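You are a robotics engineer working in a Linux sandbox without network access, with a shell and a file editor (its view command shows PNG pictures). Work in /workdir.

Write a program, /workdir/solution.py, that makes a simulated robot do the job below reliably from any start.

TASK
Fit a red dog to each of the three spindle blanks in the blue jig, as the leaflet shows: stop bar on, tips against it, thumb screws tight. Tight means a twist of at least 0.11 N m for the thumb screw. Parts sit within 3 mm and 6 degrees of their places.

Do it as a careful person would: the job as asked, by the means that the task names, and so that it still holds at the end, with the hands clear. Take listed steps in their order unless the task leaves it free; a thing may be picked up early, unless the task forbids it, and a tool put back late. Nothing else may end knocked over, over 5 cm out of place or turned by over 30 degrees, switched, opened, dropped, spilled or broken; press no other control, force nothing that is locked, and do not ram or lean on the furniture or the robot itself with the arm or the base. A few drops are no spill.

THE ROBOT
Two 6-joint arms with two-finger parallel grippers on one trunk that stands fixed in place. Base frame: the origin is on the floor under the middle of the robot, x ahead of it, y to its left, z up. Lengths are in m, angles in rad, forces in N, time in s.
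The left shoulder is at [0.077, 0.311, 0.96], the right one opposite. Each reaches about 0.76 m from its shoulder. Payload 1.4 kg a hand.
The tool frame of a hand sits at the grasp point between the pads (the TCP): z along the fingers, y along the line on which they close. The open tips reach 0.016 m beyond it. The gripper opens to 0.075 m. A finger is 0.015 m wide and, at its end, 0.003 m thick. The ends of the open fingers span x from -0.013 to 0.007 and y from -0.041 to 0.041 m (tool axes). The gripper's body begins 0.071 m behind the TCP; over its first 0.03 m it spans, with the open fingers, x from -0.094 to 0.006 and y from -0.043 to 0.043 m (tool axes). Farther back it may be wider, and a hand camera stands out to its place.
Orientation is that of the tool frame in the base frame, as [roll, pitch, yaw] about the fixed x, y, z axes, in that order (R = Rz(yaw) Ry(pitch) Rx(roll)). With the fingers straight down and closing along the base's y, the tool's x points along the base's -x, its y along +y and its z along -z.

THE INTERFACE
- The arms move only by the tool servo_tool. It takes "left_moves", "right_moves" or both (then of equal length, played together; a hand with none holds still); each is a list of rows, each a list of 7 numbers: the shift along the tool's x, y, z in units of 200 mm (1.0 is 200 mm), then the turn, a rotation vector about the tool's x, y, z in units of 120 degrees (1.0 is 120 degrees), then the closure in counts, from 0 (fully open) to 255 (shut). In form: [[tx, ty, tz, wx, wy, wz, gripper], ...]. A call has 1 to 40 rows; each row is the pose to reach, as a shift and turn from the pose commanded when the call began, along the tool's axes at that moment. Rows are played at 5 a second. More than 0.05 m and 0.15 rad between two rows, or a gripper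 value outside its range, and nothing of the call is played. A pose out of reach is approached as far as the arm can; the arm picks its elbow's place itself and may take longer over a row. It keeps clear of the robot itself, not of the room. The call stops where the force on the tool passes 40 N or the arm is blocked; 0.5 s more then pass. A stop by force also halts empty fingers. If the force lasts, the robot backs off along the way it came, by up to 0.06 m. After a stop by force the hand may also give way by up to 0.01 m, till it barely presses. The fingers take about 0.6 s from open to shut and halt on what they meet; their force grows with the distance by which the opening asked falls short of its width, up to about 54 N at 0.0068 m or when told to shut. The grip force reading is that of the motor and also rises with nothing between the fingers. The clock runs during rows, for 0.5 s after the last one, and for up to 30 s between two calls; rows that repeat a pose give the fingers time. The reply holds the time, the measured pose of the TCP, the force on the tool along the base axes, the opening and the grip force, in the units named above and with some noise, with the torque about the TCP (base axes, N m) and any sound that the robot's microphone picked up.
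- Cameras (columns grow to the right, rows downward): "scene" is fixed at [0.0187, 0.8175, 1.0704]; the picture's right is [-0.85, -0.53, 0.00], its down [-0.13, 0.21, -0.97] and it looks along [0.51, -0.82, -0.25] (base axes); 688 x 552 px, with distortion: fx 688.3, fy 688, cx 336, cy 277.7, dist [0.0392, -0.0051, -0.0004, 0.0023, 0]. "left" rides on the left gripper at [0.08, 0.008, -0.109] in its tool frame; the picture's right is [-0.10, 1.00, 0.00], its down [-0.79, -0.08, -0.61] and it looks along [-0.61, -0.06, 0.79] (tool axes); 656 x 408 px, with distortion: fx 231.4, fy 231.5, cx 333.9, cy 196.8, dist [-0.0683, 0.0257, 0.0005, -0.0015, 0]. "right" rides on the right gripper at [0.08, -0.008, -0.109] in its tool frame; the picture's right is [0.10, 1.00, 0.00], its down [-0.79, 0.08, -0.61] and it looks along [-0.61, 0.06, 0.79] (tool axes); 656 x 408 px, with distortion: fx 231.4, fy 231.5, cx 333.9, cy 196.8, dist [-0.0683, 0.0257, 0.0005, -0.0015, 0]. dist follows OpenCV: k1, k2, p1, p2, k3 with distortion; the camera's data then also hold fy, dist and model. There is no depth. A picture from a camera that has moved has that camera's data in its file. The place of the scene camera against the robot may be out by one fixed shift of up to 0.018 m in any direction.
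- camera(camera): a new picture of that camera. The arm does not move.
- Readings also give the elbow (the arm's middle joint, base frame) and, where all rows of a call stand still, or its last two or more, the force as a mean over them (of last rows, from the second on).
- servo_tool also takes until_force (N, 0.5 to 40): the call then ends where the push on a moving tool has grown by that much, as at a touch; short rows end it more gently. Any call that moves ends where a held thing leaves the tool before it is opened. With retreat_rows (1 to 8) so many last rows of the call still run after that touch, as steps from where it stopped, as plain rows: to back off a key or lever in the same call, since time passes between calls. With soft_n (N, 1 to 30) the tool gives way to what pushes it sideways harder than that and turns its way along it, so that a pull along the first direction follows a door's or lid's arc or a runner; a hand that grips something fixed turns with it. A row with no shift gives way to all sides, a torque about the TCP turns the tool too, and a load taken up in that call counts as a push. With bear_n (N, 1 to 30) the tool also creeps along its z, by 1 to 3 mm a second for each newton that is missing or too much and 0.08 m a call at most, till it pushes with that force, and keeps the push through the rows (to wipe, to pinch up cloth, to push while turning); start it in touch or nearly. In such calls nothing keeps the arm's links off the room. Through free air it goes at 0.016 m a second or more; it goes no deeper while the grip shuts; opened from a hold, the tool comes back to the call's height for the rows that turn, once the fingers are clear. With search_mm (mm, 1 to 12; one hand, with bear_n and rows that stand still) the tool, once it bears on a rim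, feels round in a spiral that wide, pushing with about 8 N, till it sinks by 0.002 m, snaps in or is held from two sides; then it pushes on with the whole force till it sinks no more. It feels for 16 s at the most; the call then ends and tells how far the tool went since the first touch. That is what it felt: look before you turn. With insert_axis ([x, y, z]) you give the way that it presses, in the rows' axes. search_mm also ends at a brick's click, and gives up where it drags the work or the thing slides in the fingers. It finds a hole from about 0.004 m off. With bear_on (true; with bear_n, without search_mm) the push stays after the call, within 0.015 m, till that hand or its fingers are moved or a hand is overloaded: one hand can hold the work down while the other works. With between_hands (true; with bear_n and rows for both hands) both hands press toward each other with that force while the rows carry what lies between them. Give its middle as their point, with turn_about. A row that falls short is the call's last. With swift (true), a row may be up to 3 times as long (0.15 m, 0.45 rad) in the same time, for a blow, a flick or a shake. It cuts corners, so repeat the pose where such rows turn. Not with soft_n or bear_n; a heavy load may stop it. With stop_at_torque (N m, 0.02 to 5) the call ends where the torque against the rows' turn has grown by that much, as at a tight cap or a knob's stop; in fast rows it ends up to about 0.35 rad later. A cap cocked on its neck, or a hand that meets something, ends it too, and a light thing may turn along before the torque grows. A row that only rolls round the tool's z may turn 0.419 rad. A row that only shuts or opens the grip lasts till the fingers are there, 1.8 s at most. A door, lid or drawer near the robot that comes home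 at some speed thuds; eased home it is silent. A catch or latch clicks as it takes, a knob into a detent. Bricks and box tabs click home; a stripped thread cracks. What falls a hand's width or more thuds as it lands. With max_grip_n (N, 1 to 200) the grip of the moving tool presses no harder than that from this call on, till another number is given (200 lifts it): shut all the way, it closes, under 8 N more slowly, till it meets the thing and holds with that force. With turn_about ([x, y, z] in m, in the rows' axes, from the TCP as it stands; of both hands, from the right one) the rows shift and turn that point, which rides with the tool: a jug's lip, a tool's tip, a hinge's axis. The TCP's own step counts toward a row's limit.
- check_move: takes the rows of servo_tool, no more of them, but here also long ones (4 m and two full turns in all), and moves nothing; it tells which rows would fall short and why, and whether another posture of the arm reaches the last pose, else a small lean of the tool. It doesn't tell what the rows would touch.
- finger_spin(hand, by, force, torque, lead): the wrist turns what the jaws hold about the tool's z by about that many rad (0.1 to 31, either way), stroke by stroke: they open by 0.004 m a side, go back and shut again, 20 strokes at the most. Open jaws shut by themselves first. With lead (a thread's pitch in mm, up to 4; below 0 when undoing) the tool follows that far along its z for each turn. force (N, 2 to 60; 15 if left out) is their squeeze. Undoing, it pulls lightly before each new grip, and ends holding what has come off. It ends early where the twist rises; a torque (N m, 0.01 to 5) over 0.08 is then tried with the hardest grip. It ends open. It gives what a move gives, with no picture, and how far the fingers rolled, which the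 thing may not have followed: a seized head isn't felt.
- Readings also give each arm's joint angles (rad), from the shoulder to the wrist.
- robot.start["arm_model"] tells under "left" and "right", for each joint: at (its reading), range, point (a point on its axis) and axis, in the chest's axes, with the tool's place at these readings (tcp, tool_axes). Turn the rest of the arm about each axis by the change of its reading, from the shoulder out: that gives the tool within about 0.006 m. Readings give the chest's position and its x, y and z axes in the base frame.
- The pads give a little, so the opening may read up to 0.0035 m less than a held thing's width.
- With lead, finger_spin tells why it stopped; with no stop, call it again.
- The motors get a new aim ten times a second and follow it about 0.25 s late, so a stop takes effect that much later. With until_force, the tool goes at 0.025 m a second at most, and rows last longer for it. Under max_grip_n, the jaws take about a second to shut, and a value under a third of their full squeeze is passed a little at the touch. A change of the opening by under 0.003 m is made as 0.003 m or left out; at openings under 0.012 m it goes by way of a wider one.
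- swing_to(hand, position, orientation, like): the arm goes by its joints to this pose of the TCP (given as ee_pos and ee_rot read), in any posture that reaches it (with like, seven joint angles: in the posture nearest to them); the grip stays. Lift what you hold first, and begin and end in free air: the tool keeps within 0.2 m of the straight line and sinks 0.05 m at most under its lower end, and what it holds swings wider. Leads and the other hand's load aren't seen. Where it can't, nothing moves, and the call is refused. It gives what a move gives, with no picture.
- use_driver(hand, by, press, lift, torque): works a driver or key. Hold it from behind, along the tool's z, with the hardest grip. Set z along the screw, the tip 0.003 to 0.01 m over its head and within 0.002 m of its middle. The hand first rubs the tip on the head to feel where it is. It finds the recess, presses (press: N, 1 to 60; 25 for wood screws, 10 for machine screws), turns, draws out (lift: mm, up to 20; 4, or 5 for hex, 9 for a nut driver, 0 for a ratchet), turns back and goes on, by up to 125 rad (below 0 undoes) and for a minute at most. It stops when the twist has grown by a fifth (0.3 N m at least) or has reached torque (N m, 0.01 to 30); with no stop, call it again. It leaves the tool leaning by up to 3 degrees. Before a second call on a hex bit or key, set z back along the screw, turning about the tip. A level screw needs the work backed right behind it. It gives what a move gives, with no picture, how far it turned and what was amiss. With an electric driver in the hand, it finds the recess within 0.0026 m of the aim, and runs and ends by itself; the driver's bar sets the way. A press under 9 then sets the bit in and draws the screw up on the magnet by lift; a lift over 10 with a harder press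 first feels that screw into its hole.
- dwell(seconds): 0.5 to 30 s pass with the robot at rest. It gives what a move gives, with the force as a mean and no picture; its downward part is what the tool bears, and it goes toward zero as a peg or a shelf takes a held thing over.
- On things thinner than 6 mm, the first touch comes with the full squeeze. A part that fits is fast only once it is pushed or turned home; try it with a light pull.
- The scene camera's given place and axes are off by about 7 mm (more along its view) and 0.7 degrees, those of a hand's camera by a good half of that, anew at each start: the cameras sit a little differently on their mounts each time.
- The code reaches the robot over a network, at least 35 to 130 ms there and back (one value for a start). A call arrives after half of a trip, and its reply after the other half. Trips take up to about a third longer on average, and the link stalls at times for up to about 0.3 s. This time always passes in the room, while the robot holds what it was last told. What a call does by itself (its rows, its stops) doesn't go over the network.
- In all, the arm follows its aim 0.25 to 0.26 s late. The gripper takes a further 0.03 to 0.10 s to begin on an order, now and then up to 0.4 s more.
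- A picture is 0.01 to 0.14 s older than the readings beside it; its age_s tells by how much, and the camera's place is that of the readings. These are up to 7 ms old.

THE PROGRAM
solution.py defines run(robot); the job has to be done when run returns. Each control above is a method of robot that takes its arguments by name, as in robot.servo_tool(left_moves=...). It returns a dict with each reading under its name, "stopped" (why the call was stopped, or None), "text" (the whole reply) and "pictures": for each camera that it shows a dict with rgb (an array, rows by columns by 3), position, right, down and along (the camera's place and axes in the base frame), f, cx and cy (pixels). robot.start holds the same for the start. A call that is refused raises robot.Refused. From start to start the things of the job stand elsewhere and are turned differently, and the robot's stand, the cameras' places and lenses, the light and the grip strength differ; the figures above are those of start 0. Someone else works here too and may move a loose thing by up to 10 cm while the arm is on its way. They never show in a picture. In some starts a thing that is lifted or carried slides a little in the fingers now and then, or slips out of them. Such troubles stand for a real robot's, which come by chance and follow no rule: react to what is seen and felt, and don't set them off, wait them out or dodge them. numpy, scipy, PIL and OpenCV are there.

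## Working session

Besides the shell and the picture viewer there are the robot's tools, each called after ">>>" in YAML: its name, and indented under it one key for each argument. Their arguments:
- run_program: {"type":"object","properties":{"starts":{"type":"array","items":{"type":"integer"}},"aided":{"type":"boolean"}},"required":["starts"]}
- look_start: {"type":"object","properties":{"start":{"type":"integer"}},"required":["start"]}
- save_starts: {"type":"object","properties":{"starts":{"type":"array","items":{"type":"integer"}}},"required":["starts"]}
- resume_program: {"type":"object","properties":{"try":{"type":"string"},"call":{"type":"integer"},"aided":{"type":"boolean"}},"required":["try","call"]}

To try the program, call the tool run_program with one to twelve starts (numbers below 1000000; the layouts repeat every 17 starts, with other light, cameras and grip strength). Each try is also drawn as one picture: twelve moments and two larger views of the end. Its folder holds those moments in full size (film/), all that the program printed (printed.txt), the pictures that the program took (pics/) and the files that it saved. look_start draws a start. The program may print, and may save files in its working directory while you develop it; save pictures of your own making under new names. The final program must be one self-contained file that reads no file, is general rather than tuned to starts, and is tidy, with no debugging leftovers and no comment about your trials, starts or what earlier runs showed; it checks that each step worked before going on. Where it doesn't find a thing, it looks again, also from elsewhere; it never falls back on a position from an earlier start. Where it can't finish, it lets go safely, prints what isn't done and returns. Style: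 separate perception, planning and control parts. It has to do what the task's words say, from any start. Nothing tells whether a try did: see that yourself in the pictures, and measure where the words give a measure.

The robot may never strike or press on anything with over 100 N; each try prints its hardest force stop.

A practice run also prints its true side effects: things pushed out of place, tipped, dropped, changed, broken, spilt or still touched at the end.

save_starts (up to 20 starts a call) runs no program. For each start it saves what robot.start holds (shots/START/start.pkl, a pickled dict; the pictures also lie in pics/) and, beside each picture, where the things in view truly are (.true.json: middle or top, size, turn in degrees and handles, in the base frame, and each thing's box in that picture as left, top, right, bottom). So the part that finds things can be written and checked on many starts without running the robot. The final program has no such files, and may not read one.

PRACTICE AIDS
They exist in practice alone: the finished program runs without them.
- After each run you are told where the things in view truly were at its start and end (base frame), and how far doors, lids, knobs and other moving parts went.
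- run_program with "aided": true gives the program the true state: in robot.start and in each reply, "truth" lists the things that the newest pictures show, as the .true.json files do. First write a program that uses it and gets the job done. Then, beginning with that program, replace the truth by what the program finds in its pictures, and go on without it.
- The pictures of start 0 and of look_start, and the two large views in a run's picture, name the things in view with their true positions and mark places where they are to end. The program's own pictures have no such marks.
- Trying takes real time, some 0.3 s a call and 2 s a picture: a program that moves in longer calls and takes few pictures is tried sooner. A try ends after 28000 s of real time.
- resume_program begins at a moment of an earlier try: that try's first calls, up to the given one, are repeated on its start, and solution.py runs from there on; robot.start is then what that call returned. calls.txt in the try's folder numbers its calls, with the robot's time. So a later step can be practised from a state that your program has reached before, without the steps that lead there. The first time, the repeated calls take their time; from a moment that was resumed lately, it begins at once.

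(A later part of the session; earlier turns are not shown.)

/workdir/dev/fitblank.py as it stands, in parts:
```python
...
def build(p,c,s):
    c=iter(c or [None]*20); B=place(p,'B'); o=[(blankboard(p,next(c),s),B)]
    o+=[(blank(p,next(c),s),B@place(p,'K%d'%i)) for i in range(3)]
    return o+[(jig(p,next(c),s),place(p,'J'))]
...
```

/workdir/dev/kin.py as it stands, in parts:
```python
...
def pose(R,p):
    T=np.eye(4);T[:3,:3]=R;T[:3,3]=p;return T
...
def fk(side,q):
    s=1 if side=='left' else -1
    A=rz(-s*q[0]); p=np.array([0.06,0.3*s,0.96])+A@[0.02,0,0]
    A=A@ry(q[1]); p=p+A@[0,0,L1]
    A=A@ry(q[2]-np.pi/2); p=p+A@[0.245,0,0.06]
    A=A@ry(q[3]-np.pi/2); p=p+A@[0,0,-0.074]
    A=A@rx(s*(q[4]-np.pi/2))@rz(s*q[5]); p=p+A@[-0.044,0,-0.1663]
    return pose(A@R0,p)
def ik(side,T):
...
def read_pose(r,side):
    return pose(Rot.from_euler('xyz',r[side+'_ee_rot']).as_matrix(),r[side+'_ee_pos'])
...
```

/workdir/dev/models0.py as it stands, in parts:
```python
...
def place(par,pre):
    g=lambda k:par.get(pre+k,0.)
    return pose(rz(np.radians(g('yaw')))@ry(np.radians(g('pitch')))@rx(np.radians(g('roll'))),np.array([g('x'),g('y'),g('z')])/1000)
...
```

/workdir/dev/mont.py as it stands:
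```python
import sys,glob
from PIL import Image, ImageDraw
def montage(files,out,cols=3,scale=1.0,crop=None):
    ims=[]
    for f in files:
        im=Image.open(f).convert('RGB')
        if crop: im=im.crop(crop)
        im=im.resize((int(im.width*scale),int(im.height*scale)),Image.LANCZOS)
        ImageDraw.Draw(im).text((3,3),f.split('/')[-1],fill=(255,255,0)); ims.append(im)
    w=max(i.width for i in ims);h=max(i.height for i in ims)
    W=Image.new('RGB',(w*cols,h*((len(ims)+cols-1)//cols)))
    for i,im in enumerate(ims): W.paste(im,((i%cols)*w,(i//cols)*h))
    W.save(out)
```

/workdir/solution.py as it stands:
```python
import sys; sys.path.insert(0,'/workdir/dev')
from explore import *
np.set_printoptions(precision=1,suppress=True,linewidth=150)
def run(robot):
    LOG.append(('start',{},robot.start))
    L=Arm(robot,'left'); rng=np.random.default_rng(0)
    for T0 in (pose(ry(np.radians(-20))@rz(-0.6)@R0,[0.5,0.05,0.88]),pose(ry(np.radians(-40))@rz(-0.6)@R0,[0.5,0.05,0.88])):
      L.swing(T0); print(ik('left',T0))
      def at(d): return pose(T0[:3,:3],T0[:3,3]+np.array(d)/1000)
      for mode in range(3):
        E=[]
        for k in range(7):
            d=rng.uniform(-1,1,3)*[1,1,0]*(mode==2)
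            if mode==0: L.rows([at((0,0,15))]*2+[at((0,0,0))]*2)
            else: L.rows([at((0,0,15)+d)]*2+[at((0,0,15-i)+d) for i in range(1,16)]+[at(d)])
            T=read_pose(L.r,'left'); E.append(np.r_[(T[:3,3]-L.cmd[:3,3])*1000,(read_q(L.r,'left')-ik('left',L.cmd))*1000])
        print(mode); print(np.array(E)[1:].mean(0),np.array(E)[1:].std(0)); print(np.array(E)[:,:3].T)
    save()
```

```bash
cd /workdir/dev && cat > kp.py <<'E'
import pickle
from kin import *
np.set_printoptions(precision=3,suppress=True,linewidth=170)
def jac(side,q):
    T=fk(side,q); J=np.zeros((6,6))
    for i in range(6):
        U=fk(side,q+1e-6*np.eye(6)[i]); J[:3,i]=(U[:3,3]-T[:3,3])/1e-6; J[3:,i]=Rot.from_matrix(U[:3,:3]@T[:3,:3].T).as_rotvec()/1e-6
    return J
L=pickle.load(open('/workdir/runs/004_start3/log.pkl','rb'))
X=[];Y=[]
for n,kw,r in L:
    if n=='swing_to': side=kw['hand']; cmd=pose(Rot.from_euler('xyz',kw['orientation']).as_matrix(),kw['position'])
    if n=='dwell':
        q=ik(side,read_pose(r,side)); J=jac(side,q); w=np.r_[r[side+'_mean force'],r[side+'_moment']]
        X.append(ik(side,cmd)-q); Y.append(J.T@w); print(side,1000*X[-1],Y[-1],w)
X=np.array(X);Y=np.array(Y)
for i in range(6): print(i,np.polyfit(X[:,i],Y[:,i],1),np.corrcoef(X[:,i],Y[:,i])[0,1])
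E
python3 kp.py
```

```text
left [-2.665 13.59  -8.847  5.649  6.586  4.348] [ 0.069  0.15   0.346  0.288 -0.025 -0.056] [-1.1   0.59 -0.13 -0.01 -0.01 -0.01]
left [-4.633 10.102 -3.571  4.706 13.308 -2.038] [ 0.055  0.097  0.241  0.191 -0.036 -0.014] [-0.85  0.61 -0.14 -0.05 -0.03 -0.01]
left [ -1.245  21.686 -22.932  19.625   7.198   9.041] [-0.015  0.048  0.148  0.196 -0.036 -0.061] [-0.62  0.56  0.01 -0.03  0.03 -0.04]
left [  3.734  -9.506  -1.554   2.351 -10.508   1.277] [-0.19  -0.276 -0.61  -0.561  0.049  0.106] [ 2.2  -0.89  0.13  0.01 -0.02  0.01]
left [ 1.933  8.346  1.96  -1.501 -9.933 -2.016] [-0.112 -0.206 -0.237 -0.163 -0.014  0.023] [ 0.79 -0.13  0.28  0.01 -0.01 -0.01]
left [  2.231 -13.229   4.118   1.588   7.488  -4.075] [-0.307 -0.158 -0.488 -0.376  0.062  0.075] [ 1.93 -0.34  0.11 -0.01  0.05  0.01]
left [ -0.252 -14.869   4.763  -3.394   6.541  -4.095] [ 0.019 -0.044 -0.341 -0.242 -0.012  0.065] [ 0.93 -0.78 -0.16 -0.04  0.    0.02]
left [ 3.82  -8.924 -7.225  5.559 -1.298 -0.661] [-0.237  0.211  0.268  0.138  0.084  0.004] [-0.1   0.64 -0.37  0.    0.    0.02]
left [ -0.499  14.035 -10.125  10.78   -9.782  -3.946] [ 0.307  0.055  0.353  0.261 -0.061  0.004] [-1.46  0.22  0.04  0.03 -0.07 -0.01]
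left [ 1.773 12.97  -4.484  1.223 10.245 -3.787] [-0.117  0.371  0.68   0.587  0.008  0.117] [-1.92  1.51 -0.35  0.02 -0.01  0.02]
left [ -1.097 -18.174  -1.742  -0.776  -7.371  -7.316] [ 0.121  0.231  0.185  0.087 -0.046 -0.002] [-0.28 -0.04 -0.38  0.    0.01 -0.02]
left [ 4.456 11.46   2.894  1.851 -9.113  5.426] [ 0.096 -0.122 -0.019  0.053 -0.034  0.033] [-0.34 -0.1   0.28  0.01 -0.01  0.03]
left [ -2.947 -26.004   2.947  -3.765   7.17   -6.466] [ 0.021  0.275  0.07  -0.078 -0.057 -0.011] [ 0.3  -0.31 -0.65  0.    0.01  0.01]
left [ 3.238 11.912 -6.136 -2.255  7.396  3.29 ] [-0.442  0.23   0.523  0.485  0.08   0.021] [-1.29  1.98 -0.15 -0.01  0.03  0.  ]
left [  1.841 -14.805  11.412   4.215  -4.819  -0.337] [-0.082 -0.12  -0.433 -0.385  0.038 -0.051] [ 1.5   0.   -0.03  0.01 -0.02  0.02]
left [ -0.019  13.559 -11.115   6.175   9.349   0.553] [-0.038  0.234  0.521  0.401 -0.078  0.08 ] [-1.74  0.36 -0.24 -0.02  0.    0.01]
left [  3.111 -11.15    1.862   0.492   7.711   7.767] [ 0.291 -0.114 -0.506 -0.35  -0.083 -0.09 ] [ 1.18 -1.05 -0.09 -0.04  0.   -0.03]
left [-1.757 -9.285  4.217 -5.955 -5.581  5.159] [ 0.096 -0.046 -0.321 -0.198 -0.068 -0.015] [ 0.99 -0.37 -0.05 -0.02  0.01  0.  ]
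left [-2.471  9.764 -7.54  -5.153 -8.728 -0.208] [ 0.231  0.073  0.34   0.181 -0.123  0.036] [-0.88 -0.61 -0.02 -0.02 -0.01 -0.01]
left [ 0.57   7.264 -8.351  5.518  6.145  0.041] [-0.026  0.16   0.373  0.219 -0.001  0.047] [-0.9   0.13 -0.29 -0.01 -0.01  0.04]
left [-2.55  12.541 -5.946  1.331 -5.394  2.151] [ 0.115  0.306  0.563  0.451  0.043 -0.017] [-1.87 -0.17 -0.36  0.07  0.02 -0.02]
left [  3.721 -15.627   7.467  -5.192   3.111   2.53 ] [-0.102 -0.095 -0.428 -0.353 -0.001  0.091] [ 1.47  0.   -0.11  0.    0.    0.04]
left [ 2.295  9.843 -2.161 -0.898 -8.899  3.291] [ 0.145  0.195  0.471  0.327  0.1   -0.103] [-1.69 -0.32 -0.19  0.06 -0.01 -0.02]
left [ -1.562  16.633 -11.231   8.308   2.933   2.365] [ 0.197  0.271  0.585  0.54  -0.019 -0.118] [-2.26 -0.15 -0.15 -0.02  0.01 -0.02]
left [  0.131 -15.049   6.277  -3.323   4.552   4.201] [-0.014  0.019 -0.258 -0.23  -0.038  0.023] [ 1.13 -0.19 -0.16 -0.04  0.06 -0.01]
left [ 0.316 12.875  2.25   0.569 10.519 -4.159] [-0.031  0.087  0.166  0.102 -0.062  0.003] [-0.44  0.13 -0.14 -0.03  0.02  0.03]
right [-1.887 13.131 -3.646 -3.174  9.779  3.063] [-0.224 -0.099  0.237  0.275  0.064  0.008] [-0.93 -1.14  0.37  0.04  0.03  0.01]
right [ -0.517 -15.126   7.338  -4.995  -5.66    5.44 ] [ 0.003 -0.021 -0.323 -0.234  0.035 -0.045] [ 1.03  0.6  -0.2  -0.03 -0.02  0.01]
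right [-3.609  7.551 -1.485 -3.493  4.433  4.012] [-0.066  0.033  0.076  0.074  0.032 -0.042] [-0.01 -0.21  0.05 -0.04  0.02  0.01]
right [ -3.216  23.431 -27.011  18.634  10.792   8.511] [-0.162  0.378  0.601  0.551 -0.007 -0.112] [-1.69 -1.73 -0.37  0.01  0.01  0.01]
right [ -0.75  -13.653   6.895   1.048  -4.266   2.108] [-0.03  -0.152 -0.413 -0.291  0.007  0.036] [ 1.2   0.6   0.16 -0.02  0.03  0.02]
right [  3.381  14.422 -10.768   7.501  -6.623   6.985] [ 0.304  0.125  0.453  0.385 -0.036 -0.098] [-1.96 -0.3   0.09  0.    0.01  0.02]
right [  3.127 -13.935   1.299  -1.637   6.137  -2.813] [-0.158 -0.125 -0.397 -0.304  0.045 -0.051] [ 1.38  0.43  0.11 -0.02  0.03  0.01]
right [ 1.689 11.287 -8.435  3.49   5.61  -3.843] [-0.065  0.378  0.714  0.589 -0.004  0.083] [-1.96 -1.31 -0.4   0.    0.01  0.02]
right [ -5.326 -14.23    7.955  -6.658   7.712   1.63 ] [ 0.25  -0.029 -0.249 -0.199 -0.126 -0.066] [ 0.64  0.98 -0.06  0.01  0.05  0.03]
right [  2.159  15.834 -18.729  15.1    -9.872  -7.043] [0.061 0.235 0.363 0.295 0.009 0.07 ] [-1.22 -0.48 -0.27  0.01  0.   -0.02]
right [ -3.776 -12.784   5.498  -4.312   8.212   3.544] [ 0.333 -0.237 -0.491 -0.374 -0.094  0.027] [ 1.43  0.92  0.26  0.02  0.   -0.01]
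right [ -3.418 -14.632   7.867  -4.908 -10.047   3.489] [ 0.137 -0.052 -0.293 -0.201 -0.069  0.024] [ 0.89  0.36 -0.14  0.01  0.    0.02]
right [  1.431  14.468 -12.87    4.397   8.038   3.217] [-0.129  0.197  0.511  0.334  0.022 -0.049] [-1.53 -0.58 -0.17  0.   -0.05  0.01]
right [ 3.287  6.197  6.996 -5.417 -7.128 -2.215] [ 0.233  0.239  0.555  0.538 -0.035 -0.114] [-2.49  0.32 -0.12  0.01 -0.03  0.  ]
right [ -3.85  -15.986   7.094  -4.938  -8.883  -0.155] [-0.269  0.063 -0.323 -0.181  0.187  0.003] [ 1.44 -0.48 -0.43  0.01  0.03 -0.01]
right [ 3.369 12.023 -7.722  4.09   7.248 -4.866] [ 0.157  0.091  0.377  0.321 -0.093  0.06 ] [-1.51  0.33  0.09  0.05 -0.04 -0.01]
right [ -5.167 -13.074   9.682  -4.35    2.512  -5.465] [ 0.169 -0.013 -0.309 -0.26  -0.062 -0.053] [ 1.08  0.55 -0.28  0.    0.01  0.  ]
right [-2.223 11.223 -4.649  0.68   6.976  0.753] [-0.368  0.144  0.489  0.354 -0.045  0.089] [-1.49 -1.15  0.13  0.03  0.02 -0.02]
0 [-12.687   0.004] -0.19140600513377903
1 [6.123 0.061] 0.49413626782631564
2 [-32.729   0.013] -0.7084294535418962
3 [23.641  0.042] 0.4532652747308226
4 [-1.384 -0.01 ] -0.16960097699070018
5 [-6.084  0.003] -0.40813028619790626
```

```bash
cd /workdir && python3 - <<'E'
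import pickle, json, glob
L=pickle.load(open('/workdir/runs/007_start12/log.pkl','rb'))
for n,kw,r in L[1:4]: print(n,list(r.keys()), list(r['pictures'].keys()))
print(L[2][2]['text'])
print({k:v for k,v in L[0][2]['pictures']['left'].items() if k!='rgb'})
for f in sorted(glob.glob('shots/0/pics/*.true.json'))[:1]:
    print(open(f).read()[:2500])
E
head -20 runs/007_start12/calls.txt; ls runs/007_start12/pics | head; ls runs/007_start12/film
```

```text
swing_to ['stopped', 'text', 'clock', 'left_ee_pos', 'left_ee_rot', 'left_force', 'left_moment', 'left_finger_gap', 'left_grip_force', 'left_joint angles', 'left_elbow', 'right_ee_pos', 'right_ee_rot', 'right_force', 'right_moment', 'right_finger_gap', 'right_grip_force', 'right_joint angles', 'right_elbow', 'chest position', 'chest axes', 'pictures'] []
servo_tool ['stopped', 'text', 'clock', 'left_ee_pos', 'left_ee_rot', 'left_force', 'left_moment', 'left_finger_gap', 'left_grip_force', 'left_joint angles', 'left_elbow', 'right_ee_pos', 'right_ee_rot', 'right_force', 'right_moment', 'right_finger_gap', 'right_grip_force', 'right_joint angles', 'right_elbow', "left joints allow a turn about the tool's z of", 'chest position', 'chest axes', 'pictures'] []
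servo_tool ['stopped', 'text', 'clock', 'left_ee_pos', 'left_ee_rot', 'left_force', 'left_moment', 'left_finger_gap', 'left_grip_force', 'left_joint angles', 'left_elbow', 'right_ee_pos', 'right_ee_rot', 'right_force', 'right_moment', 'right_finger_gap', 'right_grip_force', 'right_joint angles', 'right_elbow', "left joints allow a turn about the tool's z of", 'chest position', 'chest axes', 'pictures'] []
clock: 2.8
left_ee_pos: [0.5001, 0.0473, 0.8872]
left_ee_rot: [2.946, 0.3, 2.51]
left_force: [-1.1, 0.1, 1.2]
left_moment: [-0.01, 0.0, -0.03]
left_finger_gap: 0.0752
left_grip_force: 0.2
left_joint angles: [0.585, 0.885, 0.0, 0.93, 1.019, 1.752, -0.047]
left_elbow: [0.247, 0.1759, 1.127]
right_ee_pos: [0.2279, -0.4981, 0.985]
right_ee_rot: [-3.129, -0.002, 3.14]
right_force: [-0.6, -0.1, -0.2]
right_moment: [0.0, 0.0, 0.0]
right_finger_gap: 0.0752
right_grip_force: 0.1
right_joint angles: [-0.747, 0.061, 0.0, 1.744, 1.33, 1.581, -0.745]
right_elbow: [0.086, -0.3239, 1.224]
left joints allow a turn about the tool's z of: [2.094, -2.094]
chest position: [-0.0, -0.0001, 0.9601]
chest axes: [[1.0, 0.0, 0.0], [0.0, 1.0, 0.0], [0.0, 0.0, 1.0]]
{'position': array([0.2096, 0.428 , 1.0933]), 'right': array([0.0938, 0.9955, 0.0116]), 'down': array([ 0.7868, -0.0812,  0.6119]), 'along': array([ 0.6101, -0.0482, -0.7909]), 'f': 231.4, 'cx': 333.9, 'cy': 196.8, 'fy': 231.5, 'dist': array([-0.0683,  0.0257,  0.0005, -0.0015,  0.    ]), 'model': 'radial', 'age_s': 0.04}
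{"time_s": 0.0, "things": [{"name": "stop bar", "centre": [0.605, 0.275, 0.761], "size": [0.016, 0.14, 0.022], "yaw": -4.0, "tilt": 0, "foot_top_z": [0.75, 0.772], "box": [275, 241, 299, 255]}, {"name": "carrier dog", "centre": [0.54, 0.34, 0.784], "size": [0.012, 0.025, 0.061], "yaw": -94.0, "tilt": 0, "foot_top_z": [0.753, 0.814], "box": [283, 233, 292, 248]}, {"name": "spindle blank", "centre": [0.517, -0.192, 0.77], "size": [0.012, 0.012, 0.14], "yaw": 147.0, "tilt": 90, "foot_top_z": [0.764, 0.776], "box": [30, 207, 101, 225]}, {"name": "carrier dog", "centre": [0.535, 0.28, 0.784], "size": [0.012, 0.025, 0.061], "yaw": -94.0, "tilt": 0, "foot_top_z": [0.753, 0.814]}, {"name": "spindle blank", "centre": [0.565, -0.206, 0.77], "size": [0.012, 0.012, 0.14], "yaw": 73.0, "tilt": 90, "foot_top_z": [0.764, 0.776], "box": [42, 222, 108, 239]}, {"name": "carrier dog", "centre": [0.531, 0.221, 0.784], "size": [0.012, 0.025, 0.061], "yaw": -94.0, "tilt": 0, "foot_top_z": [0.753, 0.814]}, {"name": "spindle blank", "centre": [0.613, -0.22, 0.77], "size": [0.012, 0.012, 0.14], "yaw": 0.0, "tilt": 90, "foot_top_z": [0.764, 0.776], "box": [53, 235, 114, 251]}, {"name": "thumb screw", "centre": [0.421, 0.458, 0.751], "size": [0.022, 0.022, 0.035], "yaw": 104.0, "tilt": 90, "foot_top_z": [0.737, 0.765], "box": [341, 171, 354, 190]}, {"name": "thumb screw", "centre": [0.38, 0.369, 0.751], "size": [0.022, 0.022, 0.035], "yaw": -44.0, "tilt": 90, "foot_top_z": [0.737, 0.765], "box": [285, 148, 305, 166]}, {"name": "thumb screw", "centre": [0.383, 0.175, 0.751], "size": [0.022, 0.022, 0.035], "yaw": -163.0, "tilt": 90, "foot_top_z": [0.738, 0.764], "box": [189, 152, 209, 166]}, {"name": "dog board", "centre": [0.535, 0.28, 0.763], "size": [0.2, 0.21, 0.046], "yaw": -94.0, "tilt": 0, "foot_top_z":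 [0.74, 0.786], "box": [211, 176, 312, 256]}]}
1 1.4 s swing_to
2 2.8 s servo_tool
3 4.2 s servo_tool
4 5.6 s servo_tool
5 7.0 s servo_tool
6 8.3 s servo_tool
7 9.7 s servo_tool
8 11.1 s servo_tool
9 15.3 s servo_tool
10 19.4 s servo_tool
11 23.6 s servo_tool
12 27.8 s servo_tool
13 32.0 s servo_tool
14 36.1 s servo_tool
15 40.3 s servo_tool
16 44.5 s servo_tool
17 48.6 s servo_tool
18 52.8 s servo_tool
19 57.0 s servo_tool
20 61.2 s servo_tool
000_left.json
000_left.png
000_right.json
000_right.png
000_scene.json
000_scene.png
00_0s.png
01_11s.png
02_19s.png
03_36s.png
04_53s.png
05_70s.png
06_75s.png
07_89s.png
08_105s.png
09_122s.png
10_130s.png
11_139s.png
```

```bash
cd /workdir && python3 - <<'E'
import json,glob
for s in range(17):
    seen={}
    for f in glob.glob(f'shots/{s}/pics/*.true.json'):
        d=json.load(open(f))
        for t in (d if isinstance(d,list) else d.get('things',d)):
            if not any(k in t['name'] for k in('dog','blank','screw','bar')): seen[t['name']]={k:v for k,v in t.items() if k not in('box','name')}
    print(s,seen)
E
cd dev; python3 -c "
from mont import montage
import glob
f=sorted(glob.glob('../runs/004_start3/film/*'))
print(f)
montage([f[i] for i in (2,4,6,9)],'/tmp/m.png',cols=2,scale=1.0)
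"
```

```text
0 {}
1 {}
2 {}
3 {}
4 {}
5 {}
6 {}
7 {}
8 {}
9 {}
10 {}
11 {}
12 {}
13 {}
14 {}
15 {}
16 {}
['../runs/004_start3/film/00_0s.png', '../runs/004_start3/film/01_10s.png', '../runs/004_start3/film/02_22s.png', '../runs/004_start3/film/03_33s.png', '../runs/004_start3/film/04_44s.png', '../runs/004_start3/film/05_55s.png', '../runs/004_start3/film/06_65s.png', '../runs/004_start3/film/07_76s.png', '../runs/004_start3/film/08_87s.png', '../runs/004_start3/film/09_98s.png', '../runs/004_start3/film/10_111s.png', '../runs/004_start3/film/11_122s.png']
```

View /tmp/m.png

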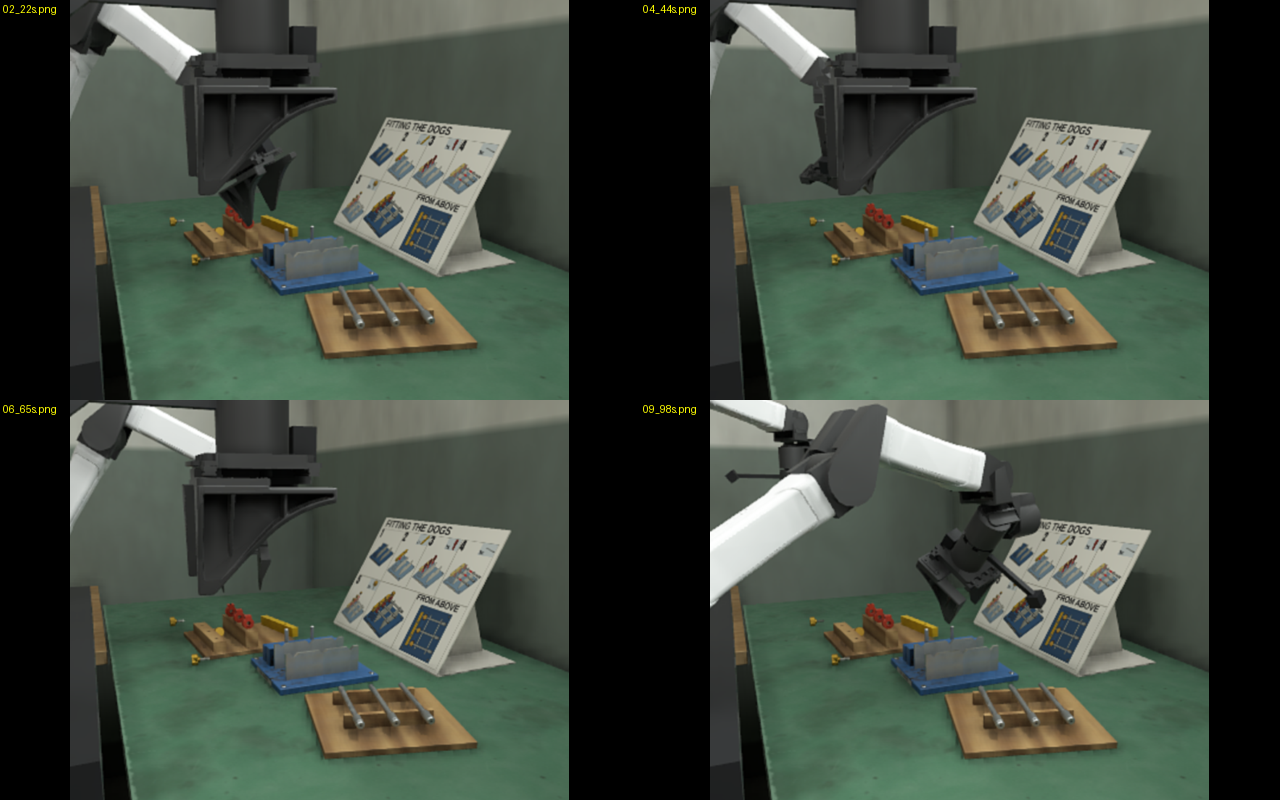

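```bash
mkdir -p /workdir/src && cd /workdir/src && cat > 00_head.py <<'E'
"""Fits three carrier dogs to three spindle blanks in the setting jig.

Order of work: stop bar, dogs, blanks, thumb screws. The hand cameras locate every
thing by fitting its outline, and the jig serves as the target that calibrates them.
Lengths are in metres and angles in radians, except in the drawings of the things (mm).
A pose is a 4 x 4 matrix in the base frame; a twist is a rotation vector and a shift.
"""
import itertools
from dataclasses import dataclass

import cv2
import numpy as np
from scipy.optimize import least_squares
from scipy.spatial import ConvexHull, cKDTree
from scipy.spatial.transform import Rotation

MM = 0.001
DEG = np.pi / 180
X, Y, Z = np.eye(3)
SIDES = ('left', 'right')
TABLE_TOP = 0.74
inv = np.linalg.inv
norm = np.linalg.norm


class Setback(Exception):
    """A step did not work out."""
E
cat > 10_geometry.py <<'E'
# ======================================================================================
# Geometry and kinematics
# ======================================================================================

def unit(v):
    v = np.asarray(v, float)
    return v / (norm(v, axis=-1, keepdims=True) + 1e-12)


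def across(axis):
    """Two unit vectors square to an axis and to each other."""
    first = unit(np.cross(axis, np.eye(3)[np.argmin(np.abs(axis))]))
    return first, np.cross(unit(axis), first)


def shift(vector):
    """The pose of a shift, or the poses of many."""
    vector = np.asarray(vector, float)
    pose = np.tile(np.eye(4), vector.shape[:-1] + (1, 1))
    pose[..., :3, 3] = vector
    return pose


def turn(axis, angle=1.0):
    """The pose of a turn about an axis through the origin, or the poses of many."""
    vector = np.asarray(angle, float)[..., None] * np.asarray(axis, float)
    pose = np.tile(np.eye(4), vector.shape[:-1] + (1, 1))
    matrices = Rotation.from_rotvec(vector.reshape(-1, 3)).as_matrix()
    pose[..., :3, :3] = matrices.reshape(vector.shape[:-1] + (3, 3))
    return pose


def carry(pose, points):
    return np.asarray(points, float) @ pose[:3, :3].T + pose[:3, 3]


def nudge(pose, twist):
    """Turns a pose about its own origin and shifts it, both along the base axes."""
    moved = turn(twist[:3]) @ pose
    moved[:3, 3] = pose[:3, 3] + twist[3:]
    return moved


def twist_between(start, end):
    spin = Rotation.from_matrix(end[:3, :3] @ start[:3, :3].T).as_rotvec()
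    return np.r_[spin, end[:3, 3] - start[:3, 3]]


def angle_between(a, b):
    return np.arccos(np.clip(np.sum(unit(a) * unit(b), axis=-1), -1, 1))


def heading(vector):
    return np.arctan2(vector[..., 1], vector[..., 0])


def grid(*axes):
    return np.stack(np.meshgrid(*axes, indexing='ij'), -1).reshape(-1, len(axes))


FINGERS_DOWN = turn(Y, np.pi)
UPPER_ARM, FOREARM = 0.264, np.hypot(0.245, 0.06)
ELBOW_STRAIGHT = np.pi / 2 - np.arctan2(0.245, 0.06)
WRIST_DROP = 0.074
WRIST_TO_TCP = np.array([-0.044, 0, -0.1663])
JOINT_LOW = np.array([-2.583, -1.535, ELBOW_STRAIGHT, -1.535, 0.035, -2.059])
JOINT_HIGH = np.array([3.019, 2.059, 3.054, 1.535, 3.106, 2.059])


def mirror(side):
    return 1 if side == 'left' else -1


def arm_base(side):
    return np.array([0.06, 0.3 * mirror(side), 0.96])


def link_poses(side, joints):
    """Poses of shoulder, elbow, forearm end, wrist and tool."""
    q, sign = np.moveaxis(np.asarray(joints, float), -1, 0), mirror(side)
    shoulder = shift(arm_base(side)) @ turn(Z, -sign * q[0]) @ shift(0.02 * X) @ turn(Y, q[1])
    elbow = shoulder @ shift(UPPER_ARM * Z) @ turn(Y, q[2] - np.pi / 2)
    forearm = elbow @ shift([0.245, 0, 0.06]) @ turn(Y, q[3] - np.pi / 2)
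    wrist = forearm @ shift(-WRIST_DROP * Z) @ turn(X, sign * (q[4] - np.pi / 2))
    tool = wrist @ turn(Z, sign * q[5]) @ shift(WRIST_TO_TCP) @ FINGERS_DOWN
    return shoulder, elbow, forearm, wrist, tool


def tool_pose(side, joints):
    return link_poses(side, joints)[-1]


def joints_for(side, pose):
    """Joint angles that give a tool pose (or many); not a number where it is out of reach."""
    sign = mirror(side)
    hand = pose @ FINGERS_DOWN
    wrist = hand[..., :3, 3] - hand[..., :3, :3] @ WRIST_TO_TCP - arm_base(side)
    bearing = heading(wrist)
    local = turn(Z, -bearing) @ hand
    swing = np.arcsin(np.clip(-local[..., 1, 2], -1, 1))
    pitch = np.arctan2(local[..., 0, 2], local[..., 2, 2])
    roll = np.arctan2(local[..., 1, 0], local[..., 1, 1])
    out = np.hypot(wrist[..., 0], wrist[..., 1]) - 0.02 + WRIST_DROP * np.sin(pitch)
    up = wrist[..., 2] + WRIST_DROP * np.cos(pitch)
    cosine = (out ** 2 + up ** 2 - UPPER_ARM ** 2 - FOREARM ** 2) / (2 * UPPER_ARM * FOREARM)
    bend = np.arccos(np.where(np.abs(cosine) <= 1, cosine, np.nan))
    lean = np.arctan2(out, up) - np.arctan2(FOREARM * np.sin(bend),
                                            UPPER_ARM + FOREARM * np.cos(bend))
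    elbow = bend + ELBOW_STRAIGHT
    return np.stack([-sign * bearing, lean, elbow, pitch - lean - elbow + np.pi,
                     sign * swing + np.pi / 2, sign * roll], -1)


def joint_room(joints):
    """How far the joints are from their limits and the elbow is from straight."""
    room = np.minimum(joints - JOINT_LOW, JOINT_HIGH - joints)
    room[..., 2] -= 0.2
    return np.nan_to_num(room.min(-1), nan=-1.0)


def jacobian(side, joints):
    """The tool's twist per radian of each joint."""
    here = tool_pose(side, joints)
    moved = tool_pose(side, joints + 1e-5 * np.eye(6))
    return np.array([twist_between(here, pose) for pose in moved]).T / 1e-5
E
cat > 20_models.py <<'E'
# ======================================================================================
# Models of the things
# ======================================================================================

class Shape:
    """A drawing made in mm and kept in m: edges for the cameras, convex solids for clearance.

    An edge point with a radius stands for the flank of a cylinder around that point.
    """

    def __init__(self, step):
        self.step = step
        self.strokes, self.solids, self.corners, self.colours = [], [], [], []

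    def stroke(self, points, directions, radius=0.0):
        number = np.full(len(points), len(self.strokes))
        self.strokes.append((points * MM, np.broadcast_to(directions, points.shape),
                             np.full(len(points), radius * MM), number))

    def line(self, start, end, radius=0.0):
        start, end = np.array(start, float), np.array(end, float)
        count = max(1, round(norm(end - start) / self.step))
        share = (np.arange(count)[:, None] + 0.5) / count
        self.stroke(start + share * (end - start), unit(end - start), radius)

    def chain(self, points, closed=True):
        for k in range(len(points) - (not closed)):
            self.line(points[k], points[(k + 1) % len(points)])

    def arc(self, centre, plane, radius, first=0.0, last=2 * np.pi):
        count = max(8, round((last - first) * radius / self.step))
        angle = first + (np.arange(count)[:, None] + 0.5) * (last - first) / count
        u, v = plane
        self.stroke(centre + radius * (np.cos(angle) * u + np.sin(angle) * v),
                    np.cos(angle) * v - np.sin(angle) * u)

    def solid(self, points, colour=None):
        hull = ConvexHull(np.array(points, float))
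        self.solids.append(np.unique(hull.equations.round(5), axis=0) * [1, 1, 1, MM])
        self.corners.append(hull.points[hull.vertices] * MM)
        self.colours.append(colour)

    def prism(self, outline, offset, foot=True):
        near = np.array(outline, float)
        if foot:
            self.chain(near)
        self.chain(near + offset)
        for corner in near:
            self.line(corner, corner + offset)

    def box(self, x, y, z, foot=False, colour=None):
        outline = [(x[i], y[j], z[0]) for i, j in ((0, 0), (1, 0), (1, 1), (0, 1))]
        self.prism(outline, (z[1] - z[0]) * Z, foot)
        self.solid(grid(x, y, z), colour)

    def cylinder(self, start, end, radius, colour=None):
        u, v = across(np.subtract(end, start))
        angle = np.arange(16)[:, None] * np.pi / 8
        rim = radius * (np.cos(angle) * u + np.sin(angle) * v)
        self.solid(np.r_[start + rim, end + rim], colour)

    def rod(self, start, end, radius, rims=(True, True), colour=None):
        for flank in (radius, -radius):
            self.line(start, end, flank)
        for drawn, centre in zip(rims, (start, end)):
            if drawn:
                self.arc(centre, across(np.subtract(end, start)), radius)
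        self.cylinder(start, end, radius, colour)

    def notched_plate(self, place, thickness, half_length, foot, top, pitch, half_width, depth):
        """An upright plate with three V notches; place maps (along, through, up) to a point."""
        crest = [(-half_length, top)]
        for middle in (-pitch, 0, pitch):
            crest += [(middle - half_width, top), (middle, top - depth), (middle + half_width, top)]
        crest += [(half_length, top)]
        outline = [(-half_length, foot)] + crest + [(half_length, foot)]
        self.prism([place(a, 0, up) for a, up in outline],
                   np.subtract(place(0, thickness, 0), place(0, 0, 0)))
        for k in range(0, 12, 3):
            tooth = crest[max(k - 1, 0):k + 3]
            tooth += [(tooth[0][0], 0), (tooth[-1][0], 0)]
            self.solid([place(a, t, up) for a, up in tooth for t in (0, thickness)])

    def finish(self):
        if self.strokes:
            self.points, self.directions, self.radii, self.numbers = (
                np.concatenate(column) for column in zip(*self.strokes))
        self.spheres = [(c.mean(0), norm(c - c.mean(0), axis=1).max()) for c in self.corners]
        every = np.concatenate(self.corners)
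        self.low, self.high = every.min(0), every.max(0)
        self.middle, self.size = (self.low + self.high) / 2, norm(self.high - self.low) / 2
        return self

    def skin(self, spacing):
        """Points spread over the faces of the solids, and the solid that each lies on."""
        points, owners = [], []
        for number, corners in enumerate(self.corners):
            spread = []
            for a, b, c in corners[ConvexHull(corners).simplices]:
                count = int(max(norm(b - a), norm(c - a), norm(c - b)) / spacing * 2) + 1
                shares = grid(*[np.linspace(0, 1, count + 1)] * 2)
                spread.append(a + shares[shares.sum(1) < 1.001] @ [b - a, c - a])
            spread = np.concatenate(spread)
            kept = np.unique((spread / spacing).round(), axis=0, return_index=True)[1]
            points.append(np.r_[corners, spread[kept]])
            owners.append(np.full(len(points[-1]), number))
        return np.concatenate(points), np.concatenate(owners)

    def edge_points(self, eye, chosen=slice(None)):
        """Where the edges lie for an eye at a point of the shape's frame."""
        points, directions = self.points[chosen], self.directions[chosen]
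        radii = self.radii[chosen, None]
        sight = eye - points
        sight -= directions * np.sum(sight * directions, axis=1, keepdims=True)
        sine = np.clip(np.abs(radii) / (norm(sight, axis=1, keepdims=True) + 1e-9), 0, 1)
        sight = unit(sight)
        return (points + radii * np.sqrt(1 - sine ** 2) * np.cross(directions, sight)
                + np.abs(radii) * sine * sight)

    def hides(self, eye, points, swell):
        """Which points the solids hide from an eye, all in the shape's frame."""
        hidden = np.zeros(len(points), bool)
        rays = points - eye
        lengths = norm(rays, axis=1) + 1e-9
        for planes, (centre, radius) in zip(self.solids, self.spheres):
            along = np.clip(rays @ (centre - eye) / lengths ** 2, 0, 1)
            near = np.nonzero(norm(eye + along[:, None] * rays - centre, axis=1)
                              < radius + abs(swell))[0]
            if len(near):
                slope = rays[near] @ planes[:, :3].T
                slope[slope == 0] = 1e-12
                crossing = (swell - planes[:, :3] @ eye - planes[:, 3]) / slope
                enters = np.where(slope < 0, crossing, 0).max(1)
                leaves = np.where(slope > 0, crossing, 1).min(1)
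                hidden[near] |= np.maximum(enters, 0) < np.minimum(leaves, 1)
        return hidden

    def distances(self, points, limit):
        """Distance of each point from the solids, up to a limit; below zero inside."""
        result = np.full(len(points), limit)
        near = np.nonzero(((points > self.low - limit) & (points < self.high + limit)).all(1))[0]
        if len(near):
            for planes in self.solids:
                outside = (points[near] @ planes[:, :3].T + planes[:, 3]).max(1)
                result[near] = np.minimum(result[near], outside)
        return result


SLOT_X = (55.0, 0.0, -55.0)
SLOT_TOP, PIN_BLOCK_TOP, PIN_TOP, BORE_HEIGHT = 47.0, 44.0, 72.5, 58.3
PIN_X, PIN_Y = 27.5, 26.0
BOARD_TOP, DOG_RAIL_TOP, SCREW_RAIL_TOP = 10.0, 46.0, 32.0
RAIL_X = (60.0, 0.0, -60.0)
DOG_TOP, DOG_TAIL = 16.4, 45.0
HEAD_RADIUS, HEAD_HEIGHT, COLLAR_END, SCREW_LENGTH = 10.9, 11.0, 15.4, 34.6
BLANK_LENGTH, BLANK_COLLAR = 140.0, 115.0
LEVEL = (X, Y)


def draw_jig():
    """Origin on the table under the middle slot; x along the slots, y toward the pins."""
    shape = Shape(2.5)
    shape.box((-94.4, 94.4), (-127.5, 51.3), (0, 11.6), colour='blue')
    shape.box((-74.9, 74.9), (-11.05, 11.05), (11.6, SLOT_TOP), colour='blue')
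    shape.box((-74.9, 74.9), (18.1, 33.7), (11.6, PIN_BLOCK_TOP), colour='blue')
    for x in SLOT_X:
        shape.chain([(x + 3.33 * i, 6.28 * j, SLOT_TOP)
                     for i, j in ((-1, -1), (1, -1), (1, 1), (-1, 1))])
    for x in (-PIN_X, PIN_X):
        shape.rod((x, PIN_Y, PIN_BLOCK_TOP), (x, PIN_Y, PIN_TOP - 1.6), 4, (False, True))
        shape.arc((x, PIN_Y, PIN_TOP), LEVEL, 2.5)
    for face in (-30.1, -92.15):
        shape.notched_plate(lambda a, t, up: (a, face + t, up), 6.25, 71.1, 11.6, 59.7,
                            SLOT_X[0], 6.94, 7.1)
    for x, y in grid((-85.15, 85.15), (-118.25, 42.05)):
        shape.arc((x, y, 14), LEVEL, 4.36)
    return shape.finish()


def draw_dog_board():
    """Origin on the table under the middle dog; x along the rails."""
    shape = Shape(3)
    shape.box((-100, 100), (-105, 105), (0, BOARD_TOP), colour='wood')
    shape.box((-85, 85), (-14, 14), (BOARD_TOP, DOG_RAIL_TOP), colour='wood')
    shape.box((-85, 85), (-84, -56), (BOARD_TOP, SCREW_RAIL_TOP), colour='wood')
    for x in RAIL_X:
        shape.arc((x, -70, SCREW_RAIL_TOP), LEVEL, 3.4)
    return shape.finish()


def draw_blank_board():
    """Origin on the table under the middle blank; x along the blanks, toward their collars."""
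    shape = Shape(3)
    shape.box((-100, 100), (-105, 105), (0, BOARD_TOP), colour='wood')
    for face in (-54, 30):
        shape.notched_plate(lambda a, t, up: (face + t, a, up), 8, 66, BOARD_TOP, 31.4,
                            50, 6.9, 7.0)
    return shape.finish()


def draw_leaflet():
    """Origin on the table under the middle of the sheet's lower edge; x away from the reader."""
    shape = Shape(6)
    sheet = [(0, -210, 2), (0, 210, 2), (138, 210, 265), (138, -210, 265)]
    shape.chain(sheet)
    shape.solid(sheet + [(4, -210, 0), (4, 210, 0), (190, -210, 0), (190, 210, 0)], 'white')
    return shape.finish()


def draw_bar():
    """Origin in the middle; y along the bar, z along its holes."""
    shape = Shape(2)
    shape.box((-8, 8), (-70, 70), (-11, 11), foot=True, colour='yellow')
    for y, z in grid((-PIN_X, PIN_X), (-11, 11)):
        shape.arc((0, y, z), LEVEL, 4.27)
    return shape.finish()


def draw_dog():
    """Origin in the bore; x along the bore, z toward the threaded hole."""
    shape = Shape(1)
    half, radius, boss, tail = 5.9, 12.1, 7.05, 3.0
    upper, lower = np.arccos(boss / radius), np.arccos(tail / radius)
    for x in (-half, half):
        shape.arc((x, 0, 0), (Y, Z), radius, -lower, upper)
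        shape.arc((x, 0, 0), (Y, Z), radius, np.pi - upper, np.pi + lower)
        shape.arc((x, 0, 0), (Y, Z), 4.3)
        for sign in (-1, 1):
            shape.line((x, sign * boss, radius * np.sin(upper)), (x, sign * boss, DOG_TOP))
            shape.line((x, sign * tail, -radius * np.sin(lower)), (x, sign * tail, -DOG_TAIL))
    shape.rod((-half, 0, 0), (half, 0, 0), radius, (False, False), 'red')
    for width, z in ((boss, DOG_TOP), (tail, -DOG_TAIL)):
        shape.chain([(i * half, j * width, z) for i, j in ((-1, -1), (1, -1), (1, 1), (-1, 1))])
        shape.solid(grid((-half, half), (-width, width), (0, z)), 'red')
    shape.arc((0, 0, DOG_TOP), LEVEL, 2.8)
    return shape.finish()


def draw_blank():
    """Origin in the middle; z from the tip toward the collar."""
    shape = Shape(1.5)
    half = BLANK_LENGTH / 2
    shape.rod(-half * Z, (BLANK_COLLAR - half) * Z, 4, (True, False), 'steel')
    shape.rod((BLANK_COLLAR - half) * Z, half * Z, 5.8, colour='steel')
    return shape.finish()


def draw_screw():
    """Origin in the middle of the head; z from the tip toward the head."""
    shape = Shape(1)
    top = HEAD_HEIGHT / 2
    shape.rod(top * Z, -top * Z, HEAD_RADIUS, colour='yellow')
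    shape.rod(-top * Z, (top - COLLAR_END) * Z, 5.2, (False, True), 'yellow')
    shape.rod((top - COLLAR_END) * Z, (top - SCREW_LENGTH) * Z, 2.5, (False, True), 'steel')
    return shape.finish()


def draw_furniture():
    """The table and the robot's own stand, in the base frame."""
    shape = Shape(10)
    shape.solid(grid((150, 1200), (-900, 900), (600, TABLE_TOP / MM)))
    shape.solid(grid((-200, 150), (-450, 450), (600, 930)))
    return shape.finish()


# Rows of z, back edge x, inner face y and outer face y, measured from the pad.
FINGER_PROFILE = np.array([(16, -3, 0, 3.2), (4, -16.7, 0.4, 5.2), (-8, -26.9, 0.9, 6.9),
                           (-30, -45.4, 2, 15.4), (-48, -62, 2.8, 22.6), (-66, -94, 3.7, 25)])


def draw_finger(sign):
    """One finger in the tool frame, with the gripper shut."""
    shape = Shape(1.2)
    z, back, inner, outer = FINGER_PROFILE.T
    front = 6.8 + (16 - z) * 0.01
    shape.chain(np.c_[front, sign * outer, z][:5], closed=False)
    shape.chain(np.c_[back, sign * (inner - 0.2), z][:4], closed=False)
    shape.chain(np.c_[front, sign * (inner - 0.2), z][1:], closed=False)
    shape.line((front[0], sign * 0.7, z[0]), (front[0], sign * 2.7, z[0]))
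    shape.line((front[0] - 1, 0, z[0]), (back[0], 0, z[0]))
    rings = [[(front[k], sign * inner[k], z[k]), (front[k], sign * outer[k], z[k]),
              (back[k], sign * inner[k], z[k]), (back[k], sign * max(3, 0.6 * outer[k]), z[k])]
             for k in range(len(z))]
    for upper, lower in zip(rings, rings[1:]):
        shape.solid(upper + lower)
    return shape.finish()


def draw_hand():
    """The gripper's body and the wrist, in the tool frame."""
    shape = Shape(5)
    shape.solid(grid((-94, 7), (-50, 50), (-101, -64)))
    shape.cylinder((-44, 0, -101), (-44, 0, -200), 38)
    return shape.finish()


def draw_camera():
    """The hand camera and its stalk, in the tool frame."""
    shape = Shape(5)
    shape.solid(carry(turn(Y, -37.6 * DEG), grid((-15, 15), (-23, 23), (-28, 2))) + (80, 0, -109))
    shape.cylinder((85, 0, -118), (-10, 0, -125), 9)
    return shape.finish()


SHAPES = {'jig': draw_jig(), 'dog board': draw_dog_board(), 'blank board': draw_blank_board(),
          'leaflet': draw_leaflet(), 'bar': draw_bar(), 'dog': draw_dog(), 'blank': draw_blank(),
          'screw': draw_screw(), 'furniture': draw_furniture(), 'hand': draw_hand(),
          'camera': draw_camera(), 'finger+': draw_finger(1), 'finger-': draw_finger(-1)}
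SKINS = {kind: SHAPES[kind].skin(spacing * MM) for kind, spacing in (
    ('bar', 4), ('dog', 3), ('blank', 3), ('screw', 2.5), ('finger+', 4), ('finger-', 4),
    ('hand', 12), ('camera', 8), ('jig', 12), ('dog board', 12), ('blank board', 12),
    ('leaflet', 30))}


@dataclass(eq=False)
class Thing:
    kind: str
    pose: np.ndarray
    seated: bool = False

    @property
    def shape(self):
        return SHAPES[self.kind]

    @property
    def middle(self):
        return carry(self.pose, self.shape.middle)

    def at(self, pose):
        return Thing(self.kind, pose)


def hand_things(pose, gap):
    """Fingers, body and camera of a hand at a tool pose."""
    return [Thing('finger+', pose @ shift(gap / 2 * Y)), Thing('finger-', pose @ shift(-gap / 2 * Y)),
            Thing('hand', pose), Thing('camera', pose)]


FURNITURE = Thing('furniture', np.eye(4))
E
cat > ../build.py <<'E'
"""dev: concatenates src/*.py; `build.py NAME` appends dev/NAME.py and the dev hooks"""
import glob, sys, os
os.chdir('/workdir')
def source():
    return '\n\n\n'.join(open(f).read().strip('\n') for f in sorted(glob.glob('src/[0-9]*.py')))+'\n'
if __name__=='__main__':
    text=source(); open('dev/lib.py','w').write(text)
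    if len(sys.argv)>1:
        if sys.argv[1]!='final':
            text+='\n\n'+open('dev/hooks.py').read()+'\n\n'+open('dev/%s.py'%sys.argv[1]).read()
        open('solution.py','w').write(text)
    print(len(text.splitlines()),'lines')
E
cd .. && python3 build.py && cd dev && time python3 -c "
from lib import *
import kin
q=np.array([.3,.8,1.2,1.1,1.4,.5])
for s in SIDES:
    print(abs(tool_pose(s,q)-kin.fk(s,q)).max(), joints_for(s,tool_pose(s,np.array([q,q+.1]))))
print({k:len(v[0]) for k,v in SKINS.items()}, {k:(len(getattr(v,'points',[])),len(v.solids)) for k,v in SHAPES.items()})
import pickle;print(pickle.load(open('fingfit.pkl','rb')))
"; grep -h -i leaflet ../runs/*/printed.txt | head -3; grep -rh -o '{"name": "[a-z ]*leaflet[^}]*}' ../runs/004_start3 ../shots | head
```

```text
495 lines
4.440892098500626e-16 [[0.3 0.8 1.2 1.1 1.4 0.5]
 [0.4 0.9 1.3 1.2 1.5 0.6]]
4.440892098500626e-16 [[0.3 0.8 1.2 1.1 1.4 0.5]
 [0.4 0.9 1.3 1.2 1.5 0.6]]
{'bar': 778, 'dog': 594, 'blank': 532, 'screw': 438, 'finger+': 1093, 'finger-': 1093, 'hand': 548, 'camera': 300, 'jig': 1346, 'dog board': 946, 'blank board': 925, 'leaflet': 488} {'jig': (1554, 13), 'dog board': (650, 3), 'blank board': (788, 9), 'leaflet': (240, 1), 'bar': (408, 1), 'dog': (452, 3), 'blank': (253, 2), 'screw': (253, 3), 'furniture': (0, 2), 'hand': (0, 2), 'camera': (0, 2), 'finger+': (175, 5), 'finger-': (175, 5)}
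{'xf': 6.8, 'xf1': np.float64(7.65051160668883), 'ztip': 16, 'zbase': np.float64(-67.0), 'yin': np.float64(-0.20560317383370647), 'ysl': np.float64(3.9043852312687686), 'ysl2': np.float64(3.8366397159665437), 't0': np.float64(3.290073309505964), 't1': np.float64(5.2235142346217325), 't2': np.float64(6.847149303298602), 't3': np.float64(15.38430779082369), 't4': np.float64(25.033330029182437), 't5': np.float64(21.585925448804286), 'b0': np.float64(-4.272991956668193), 'b1': np.float64(-16.727196255445808), 'b2': np.float64(-26.93781625851183), 'b3': np.float64(-38.379050165500345), 'b4': np.float64(-50.58488242263819), 'b5': np.float64(-57.0), 'leftx': np.float64(-1.040568609819395), 'lefty': np.float64(-4.5847792341306794), 'leftz': np.float64(-1.8780192095719606), 'leftroll': np.float64(-0.26924079493935205), 'leftpitch': np.float64(0.14656051200054293), 'leftyaw': np.float64(0.14309681408142252), 'rightx': np.float64(-2.584825020834112), 'righty': np.float64(0.8350603167183049), 'rightz': np.float64(1.5276334200751642), 'rightroll': np.float64(-0.1800050067370207), 'rightpitch': np.float64(-0.08248742220686539), 'rightyaw': np.float64(-0.4955885320999712)}
real	0m0.718s
user	0m0.722s
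sys	0m0.086s
```

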